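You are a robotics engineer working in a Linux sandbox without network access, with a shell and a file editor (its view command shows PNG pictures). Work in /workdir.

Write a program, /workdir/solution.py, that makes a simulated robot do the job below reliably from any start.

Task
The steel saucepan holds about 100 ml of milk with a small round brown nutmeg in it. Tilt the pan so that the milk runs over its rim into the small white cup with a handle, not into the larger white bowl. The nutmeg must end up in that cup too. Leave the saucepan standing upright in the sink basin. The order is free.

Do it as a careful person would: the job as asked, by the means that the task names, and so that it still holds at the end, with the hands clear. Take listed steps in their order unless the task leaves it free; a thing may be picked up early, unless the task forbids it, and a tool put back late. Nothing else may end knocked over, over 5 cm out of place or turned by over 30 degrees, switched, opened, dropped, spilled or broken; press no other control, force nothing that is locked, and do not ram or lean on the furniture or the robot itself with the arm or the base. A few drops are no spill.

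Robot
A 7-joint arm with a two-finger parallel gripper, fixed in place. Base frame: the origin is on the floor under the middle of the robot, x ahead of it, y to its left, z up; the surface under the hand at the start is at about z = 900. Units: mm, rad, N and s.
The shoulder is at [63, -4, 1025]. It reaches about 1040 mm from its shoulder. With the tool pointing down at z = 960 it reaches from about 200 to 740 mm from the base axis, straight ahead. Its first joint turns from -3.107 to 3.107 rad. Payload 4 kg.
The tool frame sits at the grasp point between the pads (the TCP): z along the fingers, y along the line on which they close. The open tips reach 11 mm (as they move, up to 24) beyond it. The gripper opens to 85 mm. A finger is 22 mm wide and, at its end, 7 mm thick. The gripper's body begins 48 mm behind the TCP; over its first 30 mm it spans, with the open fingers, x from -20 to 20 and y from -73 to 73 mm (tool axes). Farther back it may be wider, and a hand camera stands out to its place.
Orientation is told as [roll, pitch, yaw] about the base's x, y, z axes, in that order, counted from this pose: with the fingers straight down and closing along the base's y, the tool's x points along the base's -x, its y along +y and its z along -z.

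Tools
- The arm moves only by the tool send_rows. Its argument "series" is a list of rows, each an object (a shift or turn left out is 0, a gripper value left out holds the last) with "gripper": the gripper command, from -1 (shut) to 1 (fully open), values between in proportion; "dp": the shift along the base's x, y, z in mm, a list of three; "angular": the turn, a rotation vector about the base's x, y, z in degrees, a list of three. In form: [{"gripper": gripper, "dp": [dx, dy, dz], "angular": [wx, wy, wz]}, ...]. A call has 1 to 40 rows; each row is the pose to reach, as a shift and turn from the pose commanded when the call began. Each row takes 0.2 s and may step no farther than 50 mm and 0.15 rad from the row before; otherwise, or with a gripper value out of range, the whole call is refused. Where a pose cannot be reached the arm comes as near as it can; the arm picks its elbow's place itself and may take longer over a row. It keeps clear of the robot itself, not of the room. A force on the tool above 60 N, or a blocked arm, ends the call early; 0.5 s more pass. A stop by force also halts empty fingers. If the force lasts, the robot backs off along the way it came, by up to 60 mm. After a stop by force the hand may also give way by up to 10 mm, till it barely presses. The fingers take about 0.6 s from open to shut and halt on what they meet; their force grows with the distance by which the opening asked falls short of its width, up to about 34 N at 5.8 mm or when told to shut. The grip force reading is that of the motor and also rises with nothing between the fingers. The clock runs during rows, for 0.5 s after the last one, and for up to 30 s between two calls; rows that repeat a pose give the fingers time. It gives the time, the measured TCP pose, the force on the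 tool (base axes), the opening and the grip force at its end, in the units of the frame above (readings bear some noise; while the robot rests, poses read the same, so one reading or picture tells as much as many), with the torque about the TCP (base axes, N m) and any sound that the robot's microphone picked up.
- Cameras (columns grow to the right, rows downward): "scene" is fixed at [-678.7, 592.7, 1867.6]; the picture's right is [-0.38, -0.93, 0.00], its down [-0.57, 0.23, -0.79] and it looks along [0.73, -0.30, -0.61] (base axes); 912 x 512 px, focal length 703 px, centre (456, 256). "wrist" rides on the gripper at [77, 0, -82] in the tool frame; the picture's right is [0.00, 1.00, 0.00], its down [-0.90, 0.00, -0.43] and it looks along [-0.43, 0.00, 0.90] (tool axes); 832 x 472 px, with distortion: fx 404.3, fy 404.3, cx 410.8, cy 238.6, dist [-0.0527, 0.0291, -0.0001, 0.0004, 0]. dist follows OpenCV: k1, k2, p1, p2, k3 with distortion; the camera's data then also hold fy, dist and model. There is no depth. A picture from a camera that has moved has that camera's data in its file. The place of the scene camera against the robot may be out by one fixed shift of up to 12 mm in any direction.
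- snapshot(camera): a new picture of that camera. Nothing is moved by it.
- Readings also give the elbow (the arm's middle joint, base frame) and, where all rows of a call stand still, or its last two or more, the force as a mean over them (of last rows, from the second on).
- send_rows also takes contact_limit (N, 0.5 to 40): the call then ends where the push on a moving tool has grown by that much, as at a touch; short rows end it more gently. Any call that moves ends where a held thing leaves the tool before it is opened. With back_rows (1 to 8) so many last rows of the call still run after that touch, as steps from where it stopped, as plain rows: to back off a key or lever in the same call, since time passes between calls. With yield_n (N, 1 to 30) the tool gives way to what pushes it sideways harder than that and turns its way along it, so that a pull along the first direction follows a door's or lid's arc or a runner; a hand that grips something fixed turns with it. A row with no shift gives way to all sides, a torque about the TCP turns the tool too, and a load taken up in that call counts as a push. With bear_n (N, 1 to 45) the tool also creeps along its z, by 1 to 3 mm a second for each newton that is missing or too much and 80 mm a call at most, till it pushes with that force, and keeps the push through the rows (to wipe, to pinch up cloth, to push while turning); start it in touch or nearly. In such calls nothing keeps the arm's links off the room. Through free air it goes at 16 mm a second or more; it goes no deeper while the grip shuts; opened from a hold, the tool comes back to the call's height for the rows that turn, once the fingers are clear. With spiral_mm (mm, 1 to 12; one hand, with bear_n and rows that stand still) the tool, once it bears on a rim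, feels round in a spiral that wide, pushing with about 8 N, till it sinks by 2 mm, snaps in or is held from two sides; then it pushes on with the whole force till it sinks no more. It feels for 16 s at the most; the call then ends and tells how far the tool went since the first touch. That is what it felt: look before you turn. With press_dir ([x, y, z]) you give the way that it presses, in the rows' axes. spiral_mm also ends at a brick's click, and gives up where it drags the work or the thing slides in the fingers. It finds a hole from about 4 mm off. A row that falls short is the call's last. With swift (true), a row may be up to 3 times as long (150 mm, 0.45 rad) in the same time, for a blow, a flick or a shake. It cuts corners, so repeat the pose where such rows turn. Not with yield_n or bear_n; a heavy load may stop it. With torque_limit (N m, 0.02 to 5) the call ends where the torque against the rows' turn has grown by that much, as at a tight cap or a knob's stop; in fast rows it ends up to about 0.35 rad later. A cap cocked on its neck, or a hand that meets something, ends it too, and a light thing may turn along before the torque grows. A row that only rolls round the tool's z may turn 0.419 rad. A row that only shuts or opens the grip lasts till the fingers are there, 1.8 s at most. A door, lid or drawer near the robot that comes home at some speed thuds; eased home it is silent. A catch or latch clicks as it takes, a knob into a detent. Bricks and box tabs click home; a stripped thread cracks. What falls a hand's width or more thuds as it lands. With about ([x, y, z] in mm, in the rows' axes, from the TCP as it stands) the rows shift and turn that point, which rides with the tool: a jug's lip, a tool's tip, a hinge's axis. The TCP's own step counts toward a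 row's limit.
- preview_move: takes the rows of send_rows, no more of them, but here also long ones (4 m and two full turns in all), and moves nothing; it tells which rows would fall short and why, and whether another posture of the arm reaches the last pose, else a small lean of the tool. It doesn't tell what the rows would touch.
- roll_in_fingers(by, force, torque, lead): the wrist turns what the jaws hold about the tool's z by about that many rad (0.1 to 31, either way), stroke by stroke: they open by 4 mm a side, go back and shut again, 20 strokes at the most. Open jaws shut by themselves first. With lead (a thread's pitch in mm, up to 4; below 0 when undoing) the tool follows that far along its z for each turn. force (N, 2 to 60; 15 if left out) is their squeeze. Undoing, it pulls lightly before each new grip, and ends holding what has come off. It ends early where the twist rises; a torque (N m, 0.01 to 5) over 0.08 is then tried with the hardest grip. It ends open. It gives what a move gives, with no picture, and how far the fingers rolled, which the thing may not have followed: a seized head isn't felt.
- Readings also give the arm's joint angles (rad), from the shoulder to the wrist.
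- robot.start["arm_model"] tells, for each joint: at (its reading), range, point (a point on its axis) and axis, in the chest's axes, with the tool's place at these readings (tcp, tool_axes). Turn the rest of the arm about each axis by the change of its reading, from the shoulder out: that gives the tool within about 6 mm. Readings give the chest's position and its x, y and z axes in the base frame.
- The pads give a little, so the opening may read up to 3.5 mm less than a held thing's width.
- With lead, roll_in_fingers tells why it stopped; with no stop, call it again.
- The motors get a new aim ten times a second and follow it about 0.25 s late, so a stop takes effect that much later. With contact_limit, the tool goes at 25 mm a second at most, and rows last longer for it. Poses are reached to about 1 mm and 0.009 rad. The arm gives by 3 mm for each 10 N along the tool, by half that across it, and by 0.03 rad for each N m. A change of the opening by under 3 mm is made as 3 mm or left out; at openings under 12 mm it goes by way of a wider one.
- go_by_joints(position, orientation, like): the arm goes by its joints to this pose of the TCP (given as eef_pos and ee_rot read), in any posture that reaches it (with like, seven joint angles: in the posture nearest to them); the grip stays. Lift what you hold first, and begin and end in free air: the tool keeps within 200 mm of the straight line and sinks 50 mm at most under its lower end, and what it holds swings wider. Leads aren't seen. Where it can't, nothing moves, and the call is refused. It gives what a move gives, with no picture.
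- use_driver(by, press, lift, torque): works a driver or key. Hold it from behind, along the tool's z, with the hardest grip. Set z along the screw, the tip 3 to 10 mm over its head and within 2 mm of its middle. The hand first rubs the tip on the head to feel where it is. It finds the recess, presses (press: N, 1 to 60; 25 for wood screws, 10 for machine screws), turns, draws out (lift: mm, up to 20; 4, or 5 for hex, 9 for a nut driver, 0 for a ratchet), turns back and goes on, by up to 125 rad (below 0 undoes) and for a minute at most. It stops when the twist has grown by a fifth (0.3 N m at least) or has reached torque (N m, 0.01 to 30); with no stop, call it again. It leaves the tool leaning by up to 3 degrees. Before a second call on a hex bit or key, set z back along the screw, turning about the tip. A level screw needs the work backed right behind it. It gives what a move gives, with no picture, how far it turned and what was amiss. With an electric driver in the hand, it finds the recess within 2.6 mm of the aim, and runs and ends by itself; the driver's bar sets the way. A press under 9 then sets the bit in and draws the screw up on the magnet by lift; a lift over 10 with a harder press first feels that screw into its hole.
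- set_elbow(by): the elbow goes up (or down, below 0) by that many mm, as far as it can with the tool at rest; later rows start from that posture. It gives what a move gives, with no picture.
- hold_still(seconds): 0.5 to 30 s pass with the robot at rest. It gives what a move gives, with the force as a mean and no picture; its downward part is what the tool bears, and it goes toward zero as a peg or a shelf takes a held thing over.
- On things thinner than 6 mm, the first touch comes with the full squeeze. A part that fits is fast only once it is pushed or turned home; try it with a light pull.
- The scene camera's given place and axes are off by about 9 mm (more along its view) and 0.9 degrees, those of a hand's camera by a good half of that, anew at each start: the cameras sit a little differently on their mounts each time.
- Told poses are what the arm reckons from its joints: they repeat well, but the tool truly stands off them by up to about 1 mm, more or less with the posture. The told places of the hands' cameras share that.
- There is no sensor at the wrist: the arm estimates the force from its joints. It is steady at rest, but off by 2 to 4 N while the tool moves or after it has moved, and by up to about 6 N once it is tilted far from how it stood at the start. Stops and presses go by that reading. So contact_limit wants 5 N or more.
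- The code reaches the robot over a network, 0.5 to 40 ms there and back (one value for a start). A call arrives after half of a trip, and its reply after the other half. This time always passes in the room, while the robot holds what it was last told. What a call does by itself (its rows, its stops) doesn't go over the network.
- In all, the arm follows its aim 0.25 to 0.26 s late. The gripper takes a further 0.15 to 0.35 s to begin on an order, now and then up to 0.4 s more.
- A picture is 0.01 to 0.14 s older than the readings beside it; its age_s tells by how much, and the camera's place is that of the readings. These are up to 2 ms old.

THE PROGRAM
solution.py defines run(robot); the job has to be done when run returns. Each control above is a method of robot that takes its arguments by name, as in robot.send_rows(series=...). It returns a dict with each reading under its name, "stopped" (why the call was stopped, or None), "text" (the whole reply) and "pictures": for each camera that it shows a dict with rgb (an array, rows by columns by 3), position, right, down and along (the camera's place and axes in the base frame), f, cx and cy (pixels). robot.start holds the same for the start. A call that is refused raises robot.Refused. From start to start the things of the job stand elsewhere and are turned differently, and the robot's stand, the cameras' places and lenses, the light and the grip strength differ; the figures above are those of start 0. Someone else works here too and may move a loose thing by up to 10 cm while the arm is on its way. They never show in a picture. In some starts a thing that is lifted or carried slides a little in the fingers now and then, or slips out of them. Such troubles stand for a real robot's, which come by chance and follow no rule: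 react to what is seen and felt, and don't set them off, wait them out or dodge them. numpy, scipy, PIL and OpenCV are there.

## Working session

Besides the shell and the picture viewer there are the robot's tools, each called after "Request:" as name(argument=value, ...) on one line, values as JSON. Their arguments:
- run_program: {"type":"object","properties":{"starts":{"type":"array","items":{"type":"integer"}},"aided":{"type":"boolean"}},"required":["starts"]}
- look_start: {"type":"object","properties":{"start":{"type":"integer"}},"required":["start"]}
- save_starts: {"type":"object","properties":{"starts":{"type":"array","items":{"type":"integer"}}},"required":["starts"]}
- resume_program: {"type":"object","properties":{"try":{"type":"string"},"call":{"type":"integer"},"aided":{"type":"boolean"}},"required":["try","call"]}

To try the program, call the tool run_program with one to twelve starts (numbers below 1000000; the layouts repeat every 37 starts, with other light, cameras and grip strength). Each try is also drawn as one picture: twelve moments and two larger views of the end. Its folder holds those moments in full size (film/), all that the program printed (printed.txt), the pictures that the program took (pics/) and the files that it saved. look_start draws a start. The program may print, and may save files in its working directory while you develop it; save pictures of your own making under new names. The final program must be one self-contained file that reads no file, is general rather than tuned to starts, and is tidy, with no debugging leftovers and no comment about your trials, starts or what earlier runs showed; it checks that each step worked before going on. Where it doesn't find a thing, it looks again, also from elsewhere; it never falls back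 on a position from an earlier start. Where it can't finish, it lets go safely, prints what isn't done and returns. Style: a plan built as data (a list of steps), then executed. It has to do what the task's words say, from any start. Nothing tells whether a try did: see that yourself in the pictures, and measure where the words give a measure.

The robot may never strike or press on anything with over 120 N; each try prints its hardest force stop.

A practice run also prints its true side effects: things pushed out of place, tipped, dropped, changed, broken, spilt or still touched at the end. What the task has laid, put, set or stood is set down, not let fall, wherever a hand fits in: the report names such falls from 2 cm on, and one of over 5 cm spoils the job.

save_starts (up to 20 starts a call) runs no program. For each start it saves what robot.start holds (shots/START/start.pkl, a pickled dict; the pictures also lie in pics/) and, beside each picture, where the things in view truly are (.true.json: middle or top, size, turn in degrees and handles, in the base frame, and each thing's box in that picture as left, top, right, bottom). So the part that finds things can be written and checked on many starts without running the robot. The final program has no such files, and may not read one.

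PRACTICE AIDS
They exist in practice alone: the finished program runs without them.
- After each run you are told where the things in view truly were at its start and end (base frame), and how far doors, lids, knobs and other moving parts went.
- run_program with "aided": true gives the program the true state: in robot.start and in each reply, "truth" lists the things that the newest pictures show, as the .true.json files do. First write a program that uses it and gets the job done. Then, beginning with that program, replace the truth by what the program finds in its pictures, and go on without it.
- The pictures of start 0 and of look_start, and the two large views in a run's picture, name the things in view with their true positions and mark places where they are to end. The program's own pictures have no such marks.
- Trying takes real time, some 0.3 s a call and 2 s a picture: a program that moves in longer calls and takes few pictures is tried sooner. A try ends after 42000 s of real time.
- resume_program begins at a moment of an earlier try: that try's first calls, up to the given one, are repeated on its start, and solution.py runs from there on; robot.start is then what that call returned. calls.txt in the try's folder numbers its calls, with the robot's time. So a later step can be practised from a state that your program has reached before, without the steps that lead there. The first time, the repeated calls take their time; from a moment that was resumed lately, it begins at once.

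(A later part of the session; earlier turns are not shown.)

```bash
cd /workdir; ls; ls dev; ls runs | tail -20; wc -l dev/main.py; sed -n 1,420p dev/main.py
```

```text
dev
pics
runs
shots
solution.py
start0
cam.py
core.py
e1.py
e2.py
e3.py
e4.py
e5.py
geo.py
geo2.py
geo3.py
hook.py
lib.py
m.png
main.py
main_v1.py
mont.py
p1.py
p2.py
p3.py
p4.py
p5.py
p6.py
p7.py
p8.py
p9.py
rim.py
s1.png
sheet.py
show.sh
snaps.py
t1.py
t10.py
t11.py
t2.py
t3.py
t4.py
t5.py
t6.py
t7.py
t8.py
t9.py
tab.py
w1.png
012_start29
012_start34
012_start38
012_start45
012_start5
012_start66
012_start8
013_start19
013_start34
013_start41
013_start56
013_start66
013_start8
014_start34
015_start1
015_start26
015_start27
015_start34
015_start6
015_start71
875 dev/main.py
"""Pour the milk and the nutmeg from the saucepan into the cup, then stand the pan in the sink.

Things are found by matching their outlines to the edges in the hand camera's pictures. The pan is
held at the root of its handle, with the fingertips against its wall. Its rim is watched while it is
held, so that the lip stays over the cup even if the pan slides in the fingers.

Lengths are in mm and angles in degrees. The pan's frame lies at the middle of its rim, with x
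pointing away from the handle and z up.
"""
from collections import namedtuple

import cv2
import numpy as np
from scipy.optimize import minimize
from scipy.spatial import cKDTree
from scipy.spatial.transform import Rotation

X, Y, Z = np.eye(3)

# The things.
COUNTER = 900.0
PAN_RADIUS, PAN_HEIGHT = 70.0, 80.0
HANDLE_END, HANDLE_WIDTH, HANDLE_DROP = 210.0, 22.0, 12.0
CUP_RADIUS, CUP_HEIGHT, CUP_REACH = 35.3, 71.0, 66.0
SINK_SIZE, SINK_DEPTH = (376.0, 436.0), 168.0
DRAIN = np.array([28.0, 0.0, -SINK_DEPTH])

# The robot.
SHOULDER = np.array([60.0, 0.0, 1025.0])
UPPER_ARM, FOREARM, HAND = 421.0, 314.0, 310.0
TOOL_DOWN = np.diag([-1.0, 1.0, -1.0])
CAMERA, CAMERA_SLANT = np.array([77.0, 0.0, -82.0]), 25.5
READY_POSTURE = [-0.2, 0.0, 0.0, 1.6, 0.0, 1.3, 0.0]
FULLY_OPEN = 85.0

# The way of working.
SURVEY_HEIGHT = COUNTER + 430
STATIONS = [(400, 70), (340, -90), (420, 290), (520, -60), (520, 160), (400, -250)]
CARRY_HEIGHT = COUNTER + PAN_HEIGHT + 42
CUP_DISTANCE = PAN_RADIUS + CUP_REACH + 12
AIMING_TILT, BALANCE_TILT, DRAINING_TILT, FULL_TILT = 55.0, 70.0, 92.0, 121.0
MOST_SAG, MOST_PITCH = 10.0, 16.0
MOST_OVERLAP = 5.0
SETBACKS = 7

# Blur in pixels for searching and for measuring, and the least match that counts as seen.
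ROUGH, SHARP = 1.8, 1.0
SEEN = 0.45


class Trouble(Exception):
    """A step did not work."""


def require(condition, complaint):
    if not condition:
        raise Trouble(complaint)


# ---------------------------------------------------------------------------------------- geometry

def turn(axis, degrees):
    return Rotation.from_rotvec(np.radians(degrees) * np.asarray(axis)).as_matrix()


def pose(position=(0, 0, 0), rotation=np.eye(3)):
    frame = np.eye(4)
    frame[:3, :3], frame[:3, 3] = rotation, position
    return frame


def upright(position, yaw):
    return pose(position, turn(Z, yaw))


def at_height(frame, height):
    return pose((*frame[:2, 3], height), frame[:3, :3])


def apply(frame, points):
    return np.asarray(points) @ frame[:3, :3].T + frame[:3, 3]


def heading(degrees):
    angle = np.radians(degrees)
    return np.stack([np.cos(angle), np.sin(angle), np.zeros_like(angle)], -1)


def bearing(vector):
    return np.degrees(np.arctan2(vector[1], vector[0]))


def tilt_of(frame):
    return np.degrees(np.arccos(np.clip(frame[2, 2], -1, 1)))


def apart(points, place):
    """Distance on the level."""
    return np.linalg.norm((np.asarray(points) - place)[..., :2], axis=-1)


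def grid(*axes):
    return np.stack(np.meshgrid(*axes, indexing='ij'), -1).reshape(-1, len(axes)).astype(float)


def around(reach, step):
    return np.arange(-(reach // step), reach // step + 1) * step


def ring(radius, count=64):
    return heading(np.arange(count) * 360 / count) * radius


def gap(a, b):
    """Distance and angle between two poses."""
    spin = Rotation.from_matrix(b[:3, :3] @ a[:3, :3].T)
    return np.linalg.norm(b[:3, 3] - a[:3, 3]), np.degrees(spin.magnitude())


def blend(a, b, share):
    spin = Rotation.from_matrix(b[:3, :3] @ a[:3, :3].T).as_rotvec()
    return pose(a[:3, 3] + share * (b[:3, 3] - a[:3, 3]),
                Rotation.from_rotvec(share * spin).as_matrix() @ a[:3, :3])


def timed(waypoints, speed, spin):
    """Poses 0.2 s apart along the waypoints, easing in and out; speed and spin are per second."""
    legs = [max(d / speed, a / spin, 1e-6) for d, a in map(gap, waypoints, waypoints[1:])]
    marks = np.r_[0, np.cumsum(legs)]
    count = int(np.ceil(marks[-1] / 0.2)) + 2
    pace = np.minimum(np.minimum(np.arange(1, count + 1), np.arange(count, 0, -1)), 3)
    places = np.interp(np.cumsum(pace) / pace.sum() * marks[-1], marks, np.arange(len(marks)))
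    starts = np.minimum(places.astype(int), len(legs) - 1)
    return [blend(waypoints[i], waypoints[i + 1], s - i) for i, s in zip(starts, places)]


def leaning(degrees):
    """Tool orientation with the camera in front and the fingertips leaning forward."""
    return turn(Y, -degrees) @ turn(Z, 180) @ TOOL_DOWN


def eye_at(place, ahead=0.0):
    """Tool pose that puts the camera at a place, looking down or by some degrees ahead."""
    rotation = leaning(CAMERA_SLANT + ahead)
    return pose(np.asarray(place) - rotation @ CAMERA, rotation)


READY = eye_at((*STATIONS[0], SURVEY_HEIGHT))

# Tool poses in the pan's frame: holding it, and looking at it.
GRIP = pose((-83.7, 0, -19), leaning(20))
HOVER = eye_at((-40, 0, 250), ahead=5)


def slid_pans(slides):
    """Rotations and places of a pan slid by (forward, sideways, up, pitch, roll, yaw) in the pads."""
    pads = np.array([GRIP[0, 3], 0, -HANDLE_DROP])
    rotations = Rotation.from_rotvec(slides[..., [4, 3, 5]], degrees=True).as_matrix()
    return rotations, pads - rotations @ pads + slides[..., :3]


def pouring(cup, way, lip, tilt):
    """Pan pose at a tilt. It pours toward the bearing `way`, over its rim at its own bearing `lip`."""
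    behind = np.interp(tilt, (0, 30, 45, AIMING_TILT, 85, 98), (CUP_DISTANCE - PAN_RADIUS, 62, 38, 4, 4, 17))
    above = np.interp(tilt, (0, 45, 55, 60, 65, 70, 80, 90), (34, 34, 38, 32, 25, 19, 11, 8))
    rotation = turn(np.cross(Z, heading(way)), tilt) @ turn(Z, way - lip)
    return pose(cup - behind * heading(way) + above * Z - rotation @ heading(lip) * PAN_RADIUS, rotation)


def pouring_path(cup, way, lip, first, last, step=2.5):
    return [pouring(cup, way, lip, tilt) for tilt in np.linspace(first, last, int(abs(last - first) / step) + 1)]


# ------------------------------------------------------------------------------------------ vision

def basin_edge():
    rays = ring(1.0)
    rounded = (np.abs(2 * rays[:, :2] / SINK_SIZE) ** 14).sum(1) ** (-1 / 14)
    return rays * rounded[:, None]


# Outlines, each a set of curves about the middle of the thing's rim.
PAN_RIM = np.array([ring(PAN_RADIUS - 3), ring(PAN_RADIUS)])
CUP_RIM = np.array([ring(CUP_RADIUS - 2.8), ring(CUP_RADIUS)])
BASIN = np.array([basin_edge(), ring(32) + DRAIN, ring(44) + DRAIN])
NEAR_ARC = heading(np.linspace(60, 300, 97))
HELD_RIM = np.array([NEAR_ARC * (PAN_RADIUS - inset) for inset in (3, 0.9, 0)])
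HELD_FLOOR = np.array([NEAR_ARC * (PAN_RADIUS - 7) - (PAN_HEIGHT - 3) * Z])


def sample(image, pixels):
    """Image values at pixel places given as (..., n, 2)."""
    rows = pixels.reshape(-1, *pixels.shape[-2:]).astype(np.float32)
    return cv2.remap(image, rows, None, cv2.INTER_LINEAR).reshape(*pixels.shape[:-1], *image.shape[2:])


class View:
    """A picture of the hand camera; `offset` is the error of the camera's mount in tool axes."""

    def __init__(self, picture, tool, offset):
        self.rgb, self.tool = picture['rgb'], tool
        self.axes = np.array([picture['right'], picture['down'], picture['along']], float)
        self.place = np.asarray(picture['position'], float) + tool[:3, :3] @ offset
        self.focal = np.array([picture['f'], picture.get('fy', picture['f'])])
        self.centre = np.array([picture['cx'], picture['cy']])
        self.dist = np.asarray(picture.get('dist', np.zeros(5)), float)
        self.tone = np.sqrt(self.rgb.astype(np.float32) + 8)
        self.edges = {blur: self.edge_tensor(blur) for blur in (ROUGH, SHARP)}

    def edge_tensor(self, blur):
        smooth = cv2.GaussianBlur(self.tone, (0, 0), blur)
        gx, gy = (cv2.Sobel(smooth, cv2.CV_32F, *order, scale=blur / 8) for order in ((1, 0), (0, 1)))
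        return np.dstack([(gx * gx).sum(2), (gx * gy).sum(2), (gy * gy).sum(2)])

    def project(self, points):
        local = (np.asarray(points) - self.place) @ self.axes.T
        flat = local[..., :2] / np.maximum(local[..., 2:], 1.0)
        r2 = np.minimum((flat ** 2).sum(-1, keepdims=True), 4.0)
        return flat * (1 + self.dist[0] * r2 + self.dist[1] * r2 ** 2) * self.focal + self.centre

    def rays(self):
        """Directions through every second pixel, as an image."""
        rows, columns = (np.arange(0, n, 2) for n in self.rgb.shape[:2])
        pixels = grid(rows, columns)[:, None, ::-1]
        flat = cv2.undistortPoints((pixels - self.centre) / self.focal, np.eye(3), self.dist)[:, 0]
        return (np.c_[flat, np.ones(len(flat))] @ self.axes).reshape(len(rows), len(columns), 3)

    def shows(self, pixels, border=2):
        rows, columns = self.rgb.shape[:2]
        return ((pixels > border) & (pixels < (columns - 1 - border, rows - 1 - border))).all(-1)

    def colours(self, points):
        return sample(cv2.GaussianBlur(self.rgb, (0, 0), 1.5), self.project(points)) + 12.0

    def match(self, outlines, blur):
        """How well outlines (..., curves, points, 3) run along edges of the picture, from 0 to 1."""
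        pixels = self.project(outlines)
        tangent = np.gradient(pixels, axis=-2)
        tx, ty = np.moveaxis(tangent / (np.linalg.norm(tangent, axis=-1, keepdims=True) + 1e-9), -1, 0)
        xx, xy, yy = np.moveaxis(sample(self.edges[blur], pixels), -1, 0)
        along = np.maximum(xx * tx * tx + 2 * xy * tx * ty + yy * ty * ty, 0)
        contrast = np.maximum(np.sqrt(np.maximum(xx + yy - along, 0)) - np.sqrt(along), 0)
        shown = self.shows(pixels)
        support = (shown * contrast / (contrast + 0.25)).mean(-1) / np.maximum(shown.mean(-1), 0.6)
        return support.mean(-1)


def best_fits(score, trials, count, spacing):
    """Search the trials roughly, then polish the best few; gives their values, best first.

    score(values, blur) rates rows of values. What all the trials agree on is left as it is.
    """
    rough = np.concatenate([score(part, ROUGH) for part in np.array_split(trials, len(trials) // 2000 + 1)])
    free = np.eye(trials.shape[1])[np.ptp(trials, axis=0) > 0]
    options = dict(initial_simplex=np.vstack([np.zeros(len(free)), 0.8 * np.eye(len(free))]),
                   xatol=0.05, fatol=1e-3)
    fits = []
    for _ in range(count):
        start = trials[rough.argmax()]
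        rough[np.abs(trials - start).max(1) < spacing] = -1
        fit = minimize(lambda shift: -score((start + shift @ free)[None], SHARP)[0], np.zeros(len(free)),
                       method='Nelder-Mead', options=options)
        fits.append((fit.fun, start + fit.x @ free))
    return [values for _, values in sorted(fits, key=lambda fit: fit[0])]


def fit_outline(views, outline, trials, count=1):
    """Places among the trials where the outline fits all the views, best first."""
    def score(places, blur):
        curves = outline[:, ::2] if blur == ROUGH else outline
        return np.mean([view.match(places[:, None, None] + curves, blur) for view in views], 0)
    return best_fits(score, trials, count, spacing=25)


def locate(views, outline, guess, reach, rise=0):
    """The outline's place near a guess, or None unless every view shows it there."""
    step = 1.5 if reach < 20 else 2.0
    place, = fit_outline(views, outline, guess + grid(around(reach, step), around(reach, step), around(rise, 3)))
    shown = min(view.match(place + outline, SHARP) for view in views) > SEEN
    return place if shown and abs(place[2] - guess[2]) < rise + 5 else None


def sightings(views, outline, height, rise):
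    """Places at this height, give or take `rise`, where every view shows the outline."""
    trials = grid(np.arange(150, 800, 3), np.arange(-500, 850, 3), [height])
    trials = trials[np.all([view.shows(view.project(trials)) for view in views], 0)]
    places = (locate(views, outline, guess, 12, rise) for guess in fit_outline(views, outline, trials, 3))
    return (place for place in places if place is not None)


def pan_at(view, place):
    """Pose of the pan whose rim lies at the place, or None if no handle stands out from it."""
    yaws = np.arange(-180, 180, 0.5)
    middle = place - 7 * Z - np.arange(PAN_RADIUS + 10, 170, 3)[:, None] * heading(yaws)[:, None]
    half = heading(yaws + 90)[:, None] * HANDLE_WIDTH / 2
    scores = np.minimum(*(view.match((middle + side)[:, None], SHARP) for side in (half, -half)))
    return upright(place, yaws[scores.argmax()]) if scores.max() > 0.38 else None


def is_white(view, cup):
    colour = np.median(view.colours(cup + ring(CUP_RADIUS - 1.5)), 0)
    return colour.min() > 0.55 * colour.max() and colour.mean() > 0.7 * np.median(view.rgb)


def holds_milk(view, cup):
    """From above, an empty cup's floor lies in shadow, while milk is as bright as the rim."""
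    middle, rim = view.colours(cup + np.array([ring(8) - 30 * Z, ring(CUP_RADIUS - 1.5)]))
    return np.median(middle) > 0.65 * np.median(rim)


def holds_nutmeg(view, pan, drain):
    """Whether a small dark ball lies in the pan, leaving out where the drain may show."""
    spots = grid(around(58, 1.5), around(58, 1.5), [11 - PAN_HEIGHT])
    spots = spots[(apart(spots, 0) < 58) & (apart(apply(pan, spots), drain) > 55)]
    cores, skirts = (apply(pan, spots[:, None] + ring(radius, 16)) for radius in (5, 13))
    darker = np.log(view.colours(skirts) / view.colours(cores))[..., 2]
    return (np.quantile(darker, 0.25, axis=1) > 0.48)[view.shows(view.project(skirts)).all(1)].any()


def held_match(view, slides, curves, blur):
    rotations, places = slid_pans(slides)
    points = curves[:, ::2 if blur == ROUGH else 1] @ rotations.transpose(0, 2, 1)[:, None] + places[:, None, None]
    return view.match(apply(view.tool @ np.linalg.inv(GRIP), points), blur)


def measure_slide(view, before):
    """How the pan has slid in the fingers, or None if its rim is not seen.

    Of slides that fit alike, the likelier wins: a small change, square to the pads, and downhill.
    """
    downhill = np.array([0, 0, -1, tilt_of(view.tool @ np.linalg.inv(GRIP)) < BALANCE_TILT, 0, 0])

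    def score(slides, blur):
        change = (((slides - before) / (5, 0.5, 4, 10, 0.7, 1)) ** 2).sum(1)
        askew = ((slides[:, [1, 4, 5]] / (0.5, 0.7, 1)) ** 2).sum(1)
        uphill = (np.maximum(np.minimum(before * downhill, 0) - slides * downhill - 0.5, 0) ** 2).sum(1)
        return (held_match(view, slides, HELD_RIM, blur) + 0.4 * held_match(view, slides, HELD_FLOOR, ROUGH)
                - 0.015 * np.log1p(change) - 0.002 * askew - 0.005 * uphill)

    trials = grid(np.arange(-4, 17), [0], np.arange(-21, 6, 1.5), np.arange(-16, 37, 2), [0], [0])
    trials = trials[np.abs(trials[:, 0] - 0.3 * np.maximum(trials[:, 3], 0)) < 9]
    slide = best_fits(score, np.vstack([trials, before + 0.1]), 5, spacing=3)[0]
    return slide if held_match(view, slide[None], HELD_RIM, SHARP)[0] > SEEN else None


def standing_things(views):
    """Points on what stands on the counter, by stereo between the first view and the others."""
    def mean(image):
        return cv2.blur(image, (7, 7))

    def laid_out(index, points):
        image = sample(greys[index], views[index].project(points))
        return image, mean(image), mean(image * image) - mean(image) ** 2

    greys = [cv2.GaussianBlur(view.tone.mean(2), (0, 0), 1.0) for view in views]
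    eye, rays = views[0].place, views[0].rays()
    rays /= -rays[..., 2:]
    a, a_mean, a_spread = laid_out(0, eye + 100 * rays)
    heights, likeness = np.arange(COUNTER - 20, COUNTER + 230, 4), []
    for height in heights:
        others = (laid_out(index, eye + (eye[2] - height) * rays) for index in range(1, len(views)))
        pairs = [2 * (mean(a * b) - a_mean * b_mean) / (a_spread + b_spread + 0.1 * (a_mean - b_mean) ** 2 + 0.01)
                 for b, b_mean, b_spread in others]
        likeness.append(np.sort(pairs, 0)[1:].mean(0))
    best, height = np.max(likeness, 0), heights[np.argmax(likeness, 0)]
    rival = np.where(np.abs(heights[:, None, None] - height) > 16, likeness, -1).max(0)
    points = eye + (eye[2] - height)[..., None] * rays
    shown = [view.shows(view.project(points), border=12) for view in views]
    sure = shown[0] & (np.sum(shown, 0) >= len(views) - 1) & (best > 0.65) & (best > rival + 0.1)
    points = points[sure & (height > COUNTER + 18)]
    for radius, fewest in ((8, 14), (20, 30)):
        points = points[cKDTree(points).query_ball_point(points, radius, return_length=True) >= fewest]
    return points


# ---------------------------------------------------------------------------------------- planning

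# Balls (x, y, z, radius) that stand for the pan in its frame and for the hand in the tool's frame.
PAN_BALLS = np.array([(*(point - depth * Z), 0) for depth in np.linspace(0, PAN_HEIGHT, 5) for point in ring(PAN_RADIUS, 32)]
                     + [(-x, 0, -HANDLE_DROP, 12) for x in (120, 160, HANDLE_END - 5)])
HAND_BALLS = np.array([(0, 0, -z, 52) for z in np.linspace(80, HAND, 6)] + [(62, y, -108, 32) for y in (-25, 25)])


def obstacles(tops):
    """Search tree of the columns that reach from these points down to the counter."""
    columns = np.vstack([tops - depth * Z for depth in range(0, 230, 8)] + [SHOULDER - 400 * Z])
    kept = columns[columns[:, 2] > COUNTER]
    return cKDTree(kept[np.unique(np.round(kept / 6), axis=0, return_index=True)[1]])


def elbows(wrist, swivels):
    """Elbow places for a wrist place, swivelled by these angles from the highest one."""
    span = np.linalg.norm(wrist - SHOULDER)
    line = (wrist - SHOULDER) / span
    along = (span ** 2 + UPPER_ARM ** 2 - FOREARM ** 2) / (2 * span)
    side = np.cross(line, Z) / np.linalg.norm(line[:2])
    outward = heading(np.asarray(swivels)) @ np.array([np.cross(side, line), side, line])
    return SHOULDER + along * line + np.sqrt(max(UPPER_ARM ** 2 - along ** 2, 0)) * outward


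def off_segment(points, a, b):
    share = np.clip((points - a) @ (b - a) / ((b - a) @ (b - a)), 0, 1)
    return np.linalg.norm(points - a - share[:, None] * (b - a), axis=1)


def off_pan(points, pan):
    """Distances from the pan's body, below zero inside it."""
    local = (points - pan[:3, 3]) @ pan[:3, :3]
    out = np.array([apart(local, 0) - PAN_RADIUS, np.abs(local[:, 2] + PAN_HEIGHT / 2) - PAN_HEIGHT / 2])
    return np.hypot(*np.maximum(out, 0)) + np.minimum(out.max(0), 0)


def margins(pan, grip, room):
    """Room to spare at a pan pose: in reach, in the wrist's bend, to the arm, to things, to the counter."""
    tool = pan @ grip
    wrist = apply(tool, -HAND * Z)
    span = np.linalg.norm(wrist - SHOULDER)
    joints = elbows(wrist, (0, -20, 20, -40, 40))
    bend = np.degrees(np.arccos(np.clip(((wrist - joints) @ tool[:3, 2]).max() / FOREARM, -1, 1)))
    body, hand = apply(pan, PAN_BALLS[:, :3]), apply(tool, HAND_BALLS[:, :3])
```

```bash
cd /workdir; sed -n 420,900p dev/main.py
```

```text
    body, hand = apply(pan, PAN_BALLS[:, :3]), apply(tool, HAND_BALLS[:, :3])
    to_arm = [off_segment(body, SHOULDER - 300 * Z, SHOULDER) - 50, np.linalg.norm(body - SHOULDER, axis=1) - 68]
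    for elbow in joints[:3]:
        to_arm += [off_segment(body, SHOULDER, elbow) - 48, off_segment(body, elbow, wrist) - 45]
    to_things = np.r_[off_pan(room.data, pan), room.query(hand, distance_upper_bound=100)[0] - HAND_BALLS[:, 3]]
    return np.array([min(span - 245, 730 - span), 3 * (117 - bend), (to_arm - PAN_BALLS[:, 3]).min(),
                     to_things.min(), (hand[:, 2] - HAND_BALLS[:, 3]).min() - COUNTER])


def least_margins(pans, grip, room):
    return np.min([margins(pan, grip, room) for pan in pans], 0)


def tightness(pans, grip, room):
    """Near zero where every margin at every pose is ample; it grows steeply as they shrink."""
    return 3000 * np.exp(-least_margins(pans, grip, room) / 5).sum()


def plan_route(start, goal, grip, room):
    """Upright pan poses from start to goal, by way of the bend that leaves the most room."""
    first, last = (np.r_[frame[:3, 3], bearing(frame[:3, 0])] for frame in (start, goal))
    options = []
    for x, y, share in grid(around(120, 40), around(120, 40), np.linspace(0, 1, 5)):
        bend = (first + last) / 2 + (x, y, 0, (share - 0.5) * (last - first)[3])
        length = apart(first, bend) + apart(last, bend) + 20 * abs(share - 0.5)
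        options.append((0.3 * length, np.vstack([np.linspace(first, bend, 10), np.linspace(bend, last, 10)[1:]])))
    best_cost, best = np.inf, None
    for effort, rows in sorted(options, key=lambda option: option[0]):
        if effort < best_cost:
            route = [upright(row[:3], row[3]) for row in rows]
            cost = effort + tightness(route[2:-2], grip, room)
            if cost < best_cost:
                best_cost, best = cost, route
    return best


def plan_glance(cup, pan, grip, room):
    """Pose of the held pan from which the camera sees the cup past its side."""
    def cost(glance):
        way_there = [blend(pan, glance, share) for share in np.linspace(0.2, 1, 5)]
        return tightness(way_there, grip, room) + np.dot(gap(pan, glance), (0.5, 1))
    return min((at_height(upright(cup + CUP_DISTANCE * heading(yaw + side), yaw), CARRY_HEIGHT)
                for yaw in around(60, 10) for side in (-55, 55)), key=cost)


def plan_pours(cup, pan, grip, room):
    """Pairs of (way, lip) for pouring from the pan's side of the cup, the roomiest first."""
    def cost(choice):
        poses = [pouring(cup, *choice, tilt) for tilt in (0, 30, 45, 55, 65, 80, 100, FULL_TILT)]
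        return tightness(poses, grip, room) + 0.5 * abs(choice[0] - choice[1])
    choices = grid(bearing(cup - pan[:3, 3]) + around(60, 5), around(60, 15))
    return sorted((choice for choice in choices if abs(choice[0] - choice[1]) < 112), key=cost)


# ----------------------------------------------------------------------------------------- the arm

class Arm:
    """Moves given as tool poses, with a check after each call."""

    def __init__(self, robot):
        self.robot, self.state = robot, robot.start
        self.opening, self.holding, self.camera_offset = 1.0, False, np.zeros(3)

    @property
    def tool(self):
        return pose(self.state['eef_pos'], Rotation.from_euler('xyz', self.state['ee_rot']).as_matrix() @ TOOL_DOWN)

    def call(self, control, **arguments):
        try:
            self.state = control(**arguments)
        except self.robot.Refused as refusal:
            raise Trouble(f'the robot refused a move ({refusal})') from refusal
        stopped = self.state['stopped']
        if self.holding and (self.state['gripper_width'] < HANDLE_WIDTH / 2 or 'left the tool' in (stopped or '')):
            self.holding = False
            raise Trouble('the pan slipped out of the fingers')
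        require(not stopped or 'contact_limit' in arguments, stopped)
        return bool(stopped)

    def rows(self, poses):
        base = self.tool
        return [{'gripper': self.opening, 'dp': (frame[:3, 3] - base[:3, 3]).tolist(),
                 'angular': Rotation.from_matrix(frame[:3, :3] @ base[:3, :3].T).as_rotvec(degrees=True).tolist()}
                for frame in poses]

    def follow(self, waypoints, speed=180, spin=35, **touch):
        """Go along the waypoints; with contact_limit, tells whether a touch ended the move."""
        poses = timed([self.tool, *waypoints], speed, spin)
        for first in range(0, len(poses), 40):
            part = poses[first:first + 40]
            if self.call(self.robot.send_rows, series=self.rows(part), **touch):
                return True
            distance, angle = gap(self.tool, part[-1])
            require(distance < 8 and angle < 4, 'a pose was out of reach')
        return False

    def travel(self, goal):
        height = max(self.tool[2, 3], goal[2, 3])
        self.follow([at_height(self.tool, height), at_height(goal, height), goal])
        self.raise_elbow()

    def swing_to(self, goal):
        orientation = Rotation.from_matrix(goal[:3, :3] @ TOOL_DOWN).as_euler('xyz')
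        self.call(self.robot.go_by_joints, position=goal[:3, 3].tolist(), orientation=orientation.tolist(),
                  like=READY_POSTURE)

    def raise_elbow(self):
        """Left to itself, the elbow drifts down toward the counter."""
        sag = elbows(apply(self.tool, -HAND * Z), [0])[0, 2] - self.state['elbow'][2]
        if sag > 50:
            self.call(self.robot.set_elbow, by=float(sag - 10))

    def open_to(self, width):
        self.opening = 2 * width / FULLY_OPEN - 1
        self.call(self.robot.send_rows, series=[{'gripper': self.opening}] * 2)

    def look(self):
        return View(self.robot.snapshot(camera='wrist')['pictures']['wrist'], self.tool, self.camera_offset)

    def look_from(self, goal):
        self.travel(goal)
        return self.look()


# ----------------------------------------------------------------------------------------- the job

class Job:
    """What is known so far, and the steps of the plan."""

    def __init__(self, robot):
        self.arm = Arm(robot)
        self.pan = None             # pose in which the pan stands, or stood when it was taken
        self.cup = self.sink = None  # middles of their rims
        self.clutter = None         # points on the other things near the cup
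        self.slide = np.zeros(6)    # of the pan in the fingers
        self.aim = None             # (way, lip) of the pour
        self.calibrated = self.drained = self.poured = False

    @property
    def grip(self):
        rotation, place = slid_pans(self.slide)
        return np.linalg.inv(pose(place, rotation)) @ GRIP

    @property
    def held_pan(self):
        return self.arm.tool @ np.linalg.inv(self.grip)

    def room(self):
        """Obstacles for carrying the pan: the clutter and the cup, with room for the cup's handle."""
        return obstacles(np.vstack([self.clutter, self.cup + ring(CUP_REACH - 15)]))

    def search(self, outline, height, rise, first=0):
        """Go round the stations and give each place where the outline shows, with a view of it."""
        for station in STATIONS[first:] + STATIONS[:first]:
            views = [self.arm.look_from(eye_at((*np.add(station, shift), SURVEY_HEIGHT))) for shift in (25, -25)]
            for place in sightings(views, outline, height, rise):
                yield place, views[-1]

    def measure_pan(self, reach):
        """Look at the pan from over its handle, and once more if that points elsewhere than was thought."""
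        for _ in range(3):
            view = self.arm.look_from(self.pan @ HOVER)
            place = locate([view], PAN_RIM, self.pan[:3, 3], reach)
            pan = None if place is None else pan_at(view, place)
            require(pan is not None, 'the pan is not where it was seen')
            before, self.pan = self.pan, pan
            if gap(before, pan)[1] < 10:
                return view
        raise Trouble('the views of the handle disagree')

    def scan(self, x, y):
        shifts = [*(50 * heading(np.array([245, 335, 20, 110]))), 0]
        views = [self.arm.look_from(eye_at(np.array([x, y, SURVEY_HEIGHT]) + shift)) for shift in shifts]
        return standing_things(views[::-1])

    def watch_pan(self):
        for _ in range(2):
            view = self.arm.look()
            slide = measure_slide(view, self.slide)
            if slide is not None:
                self.slide = slide
                return view
        raise Trouble('the rim of the held pan is not seen')

    def check_hold(self):
        """A pan that has slid to the fingertips hangs loosely, so it has to be taken anew."""
        view = self.watch_pan()
        require(-self.slide[2] < MOST_SAG and self.slide[3] < MOST_PITCH, 'the pan has slid far in the fingers')
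        return view

    def carry(self, pans, speed=80, spin=25, **touch):
        return self.arm.follow([pan @ self.grip for pan in pans], speed, spin, **touch)

    def carry_to(self, goal):
        room = self.room()
        route = plan_route(self.held_pan, goal, self.grip, room)
        needed = np.minimum(margins(route[0], self.grip, room), 2) - 2
        require((least_margins(route, self.grip, room) >= needed).all(), 'there is no room to carry the pan')
        self.carry(route[1:])
        self.arm.raise_elbow()

    def tilt_to(self, tilt, spin):
        self.carry(pouring_path(self.cup, *self.aim, tilt_of(self.held_pan), tilt)[:-1]
                   + [pouring(self.cup, *self.aim, tilt)], speed=70, spin=spin)
        self.arm.raise_elbow()

    def lower_pan(self, place):
        """Lower the pan from over the place till it stands, and let go."""
        self.carry([pose(20 * Z) @ place])
        for _ in range(3):
            touched = self.carry([pose(-15 * Z) @ place], speed=10, contact_limit=6)
            if touched and self.held_pan[2, 3] < place[2, 3] + 8:
                break
        require(touched and self.held_pan[2, 3] < place[2, 3] + 25, 'the pan did not come to rest')
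        self.arm.holding, self.pan = False, place
        self.arm.open_to(55)
        self.arm.follow([self.arm.tool @ pose(-50 * Z)], speed=60)
        self.arm.open_to(FULLY_OPEN)

    def spare_wrist(self):
        """Make up for only a part of a large pitch; the pan levels itself as it lands."""
        self.slide[3] = min(self.slide[3], MOST_PITCH / 2)

    def withdraw(self):
        """Take the empty hand up, and out from under a tap."""
        tool = self.arm.tool
        if tool[2, 3] < COUNTER + 200:
            raised = at_height(tool, max(tool[2, 3] + 30, COUNTER + 70))
            back = -70 * heading(bearing(tool[:3, 3])) if apart(tool[:3, 3], SHOULDER) > 350 else np.zeros(3)
            self.arm.follow([raised, at_height(pose(back) @ tool, COUNTER + 230)], speed=100)
        self.arm.open_to(FULLY_OPEN)

    def let_go(self):
        """Stand a held pan where it was taken from, and clear the hand."""
        if self.arm.holding:
            if self.aim is not None and tilt_of(self.held_pan) > 20:
                self.tilt_to(0, spin=20)
            self.spare_wrist()
            if apart(self.held_pan[:3, 3], self.pan[:3, 3]) > 20:
                self.carry_to(at_height(self.pan, CARRY_HEIGHT))
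            self.lower_pan(self.pan)
        self.withdraw()

    def get_ready(self):
        self.withdraw()
        self.arm.swing_to(READY)

    def find_pan(self):
        for place, _ in self.search(PAN_RIM, COUNTER + PAN_HEIGHT, rise=21):
            for yaw in (0, -45, 45):
                view = self.arm.look_from(upright(place, yaw) @ HOVER)
                rim = locate([view], PAN_RIM, place, 18, rise=15)
                if rim is None:
                    break
                pan = pan_at(view, rim)
                if pan is not None:
                    self.pan = at_height(pan, COUNTER + PAN_HEIGHT)
                    self.poured = self.drained and not holds_nutmeg(view, pan, self.sink + DRAIN)
                    return
        raise Trouble('no upright pan is seen on the counter')

    def calibrate(self):
        """Seen from three sides, the pan seems to shift by the error of the camera's mount."""
        equations, seen = [], []
        for yaw in (60, -60, 0):
            view = self.arm.look_from(self.pan @ upright((0, 0, 0), yaw) @ HOVER)
            place = locate([view], PAN_RIM, self.pan[:3, 3], 24, rise=21)
            require(place is not None, 'the pan is not where it was seen')
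            equations.append(np.c_[X, Y, -view.tool[:3, :3]])
            seen.append(place - self.pan[2, 3] * Z)
        equations, seen = np.vstack(equations), np.concatenate(seen)
        solution = np.linalg.lstsq(equations, seen, rcond=None)[0]
        require(np.abs(equations @ solution - seen).max() < 4, 'the views of the pan disagree')
        self.pan[:2, 3] = solution[:2]
        self.arm.camera_offset = self.arm.camera_offset + solution[2:]
        self.calibrated = True

    def find_sink(self):
        for place, _ in self.search(BASIN, COUNTER, rise=15, first=2):
            self.sink = np.r_[place[:2], COUNTER]
            return
        raise Trouble('no sink is seen')

    def find_cup(self):
        for place, view in self.search(CUP_RIM, COUNTER + CUP_HEIGHT, rise=0):
            if is_white(view, place) and apart(place, self.sink) > max(SINK_SIZE) / 2:
                self.cup = locate([self.arm.look_from(eye_at(place + 260 * Z))], CUP_RIM, place, 18)
                if self.cup is not None:
                    return
        raise Trouble('no small white cup is seen')

    def map_clutter(self):
        """Scan beyond the cup, where the hand goes as it pours, and then round the cup."""
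        x, y, beyond = max(self.cup[0], self.pan[0, 3]), self.cup[1], np.sign(self.cup[1] - self.pan[1, 3])
        points = np.vstack([self.scan(x, y + 280 * beyond), self.scan(x + 50, y - 20 * beyond)])
        in_pan = apply(np.linalg.inv(self.pan), points)
        on_pan = off_segment(in_pan * (1, 1, 0), 0 * X, -HANDLE_END * X) < HANDLE_WIDTH
        on_pan |= apart(in_pan, 0) < PAN_RADIUS + 15
        on_cup = apart(points, self.cup) < np.where(points[:, 2] < self.cup[2] + 20, CUP_REACH, CUP_RADIUS) + 10
        self.clutter = points[~(on_pan | on_cup)]

    def grip_pan(self):
        """Straddle the handle, bring the fingertips up against the pan's wall, and shut."""
        self.arm.travel(READY)
        self.arm.swing_to(READY)
        self.measure_pan(reach=24)
        self.arm.open_to(48)
        behind, near_rim = self.pan @ pose(-14 * X) @ GRIP, HELD_RIM @ self.pan[:3, :3].T
        for height, manner in ((45, dict(speed=100)), (0, dict(speed=25, contact_limit=10))):
            touched = self.arm.follow([pose(45 * Z) @ behind, pose(height * Z) @ behind], **manner)
            require(not touched, 'the fingers met something on the way down')
            place = locate([self.arm.look()], near_rim, self.pan[:3, 3], 6, rise=3)
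            require(place is not None and apart(place, self.pan[:3, 3]) < 5, 'the pan is not where it was seen')
        self.arm.open_to(HANDLE_WIDTH + 5)
        self.arm.follow([self.pan @ pose(5 * X) @ GRIP], speed=15)
        self.arm.open_to(0)
        require(abs(self.arm.state['gripper_width'] - HANDLE_WIDTH) < 4, 'the handle is not between the fingers')
        self.pan = at_height(self.arm.tool @ np.linalg.inv(GRIP), self.pan[2, 3])
        self.pan = upright(self.pan[:3, 3], bearing(self.pan[:3, 0]))

        # The pan now lies in a known place in the hand, which refines the camera's offset.
        view = self.arm.look()
        trials = grid(*[around(5, 0.5)] * 3, [0], [0], [0])
        shift = best_fits(lambda slides, blur: held_match(view, slides, HELD_RIM, blur), trials, 3, spacing=2)[0]
        require(held_match(view, shift[None], HELD_RIM, SHARP)[0] > SEEN and np.abs(shift).max() < 5,
                'the pan does not sit right in the hand')
        self.arm.camera_offset = self.arm.camera_offset - GRIP[:3, :3].T @ shift[:3]
        self.arm.holding, self.slide, self.aim = True, np.zeros(6), None

    def lift_pan(self):
        for height, speed in ((self.pan[2, 3] + 20, 30), (CARRY_HEIGHT, 60)):
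            self.carry([at_height(self.pan, height)], speed)
            self.check_hold()

    def check_cup(self):
        for _ in range(3):
            self.carry_to(plan_glance(self.cup, self.held_pan, self.grip, self.room()))
            place = locate([self.check_hold()], CUP_RIM, self.cup, 40)
            require(place is not None, 'the cup is not where it was seen')
            if apart(place, self.cup) < 8:
                self.cup = (self.cup + place) / 2
                return
            self.cup = place
        raise Trouble('the cup does not stay in one place')

    def aim_pan(self):
        """Tilt the pan short of spilling, with its lip over the cup."""
        room = obstacles(self.clutter)
        self.aim = plan_pours(self.cup, self.held_pan, self.grip, room)[0]
        path = pouring_path(self.cup, *self.aim, 0, FULL_TILT, step=10)
        require(least_margins(path, self.grip, room).min() > -MOST_OVERLAP, 'there is no room to pour')
        self.carry_to(path[0])
        self.check_hold()
        self.tilt_to(AIMING_TILT - 10, spin=15)
        self.check_hold()
        for _ in range(4):
            self.tilt_to(AIMING_TILT, spin=8)
            self.check_hold()
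            if gap(self.held_pan, pouring(self.cup, *self.aim, AIMING_TILT))[0] < 4:
                return
        raise Trouble('the pan keeps sliding in the fingers')

    def pour_milk(self):
        self.tilt_to(DRAINING_TILT, spin=5.5)
        self.watch_pan()
        require(tilt_of(self.held_pan) > DRAINING_TILT - 8, 'the pan is not tilted far enough to drain')
        self.drained = True

    def pour_nutmeg(self):
        """Past its balance the pan may swing back in the fingers, so it is tilted and watched by turns."""
        room = obstacles(self.clutter)
        for _ in range(14):
            tilt = min(tilt_of(self.held_pan) + 4, FULL_TILT)
            if margins(pouring(self.cup, *self.aim, tilt), self.grip, room).min() < -MOST_OVERLAP:
                break
            self.tilt_to(tilt, spin=5)
            self.watch_pan()
            if tilt_of(self.held_pan) > FULL_TILT - 3:
                break
        self.tilt_to(0, spin=22)
        view = self.watch_pan()
        require(not holds_nutmeg(view, self.held_pan, self.sink + DRAIN), 'the nutmeg is still in the pan')
        self.poured = True

    def stand_in_sink(self):
        """Pan and handle lie along the basin's length, a little to the front of a tap."""
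        yaw = 70 * np.sign(self.sink[1])
        place = upright(self.sink + 62 * heading(yaw) - 20 * X + (PAN_HEIGHT - SINK_DEPTH) * Z, yaw)
        self.check_hold()
        self.carry_to(at_height(place, CARRY_HEIGHT))
        self.watch_pan()
        self.spare_wrist()
        self.lower_pan(place)

    def check_pan(self):
        view = self.measure_pan(reach=30)
        self.poured = not holds_nutmeg(view, self.pan, self.sink + DRAIN)
        require(self.poured, 'the nutmeg is still in the pan')

    def check_milk(self):
        self.withdraw()
        view = self.arm.look_from(eye_at(self.cup + 260 * Z))
        place = locate([view], CUP_RIM, self.cup, 40)
        require(place is not None and holds_milk(view, place), 'no cup with milk is seen')


# ---------------------------------------------------------------------------------------- the plan

# After a setback the hand lets go and the plan goes on from the step named by `retry`.
Step = namedtuple('Step', 'name action retry skip', defaults=(None, lambda job: False))

PLAN = [
    Step('get ready', Job.get_ready, 'get ready'),
    Step('find the pan', Job.find_pan, 'get ready'),
    Step('calibrate the camera', Job.calibrate, 'get ready', skip=lambda job: job.calibrated),
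    Step('find the sink', Job.find_sink, 'find the sink', skip=lambda job: job.sink is not None),
    Step('find the cup', Job.find_cup, 'find the cup', skip=lambda job: job.poured),
    Step('map the things near the cup', Job.map_clutter, 'get ready', skip=lambda job: job.poured),
    Step('grip the pan', Job.grip_pan, 'get ready'),
    Step('lift the pan', Job.lift_pan, 'get ready'),
    Step('check the place of the cup', Job.check_cup, 'get ready', skip=lambda job: job.poured),
    Step('bring the lip over the cup', Job.aim_pan, 'get ready', skip=lambda job: job.poured),
    Step('pour the milk', Job.pour_milk, 'get ready', skip=lambda job: job.poured),
    Step('pour the nutmeg', Job.pour_nutmeg, 'get ready', skip=lambda job: job.poured),
    Step('stand the pan in the sink', Job.stand_in_sink, 'get ready'),
    Step('see the pan upright and empty', Job.check_pan),
    Step('see the milk in the cup', Job.check_milk),
]


def back_off(job):
    for _ in range(3):
        try:
            return job.let_go()
        except Trouble as trouble:
            print(f'Could not let go: {trouble}.')


def run(robot):
    job, names = Job(robot), [step.name for step in PLAN]
    index, setbacks = 0, 0
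    while index < len(PLAN):
        step = PLAN[index]
        try:
            if not step.skip(job):
                step.action(job)
            index += 1
        except Trouble as trouble:
            print(f'Could not {step.name}: {trouble}.')
            setbacks += 1
            back_off(job)
            if step.retry is None or setbacks > SETBACKS or job.arm.holding:
                print('Not done:', ', '.join(later.name for later in PLAN[index:] if not later.skip(job)))
                return
            index = names.index(step.retry)
    print('Done: the milk and the nutmeg are poured, and the pan stands in the sink.')
```

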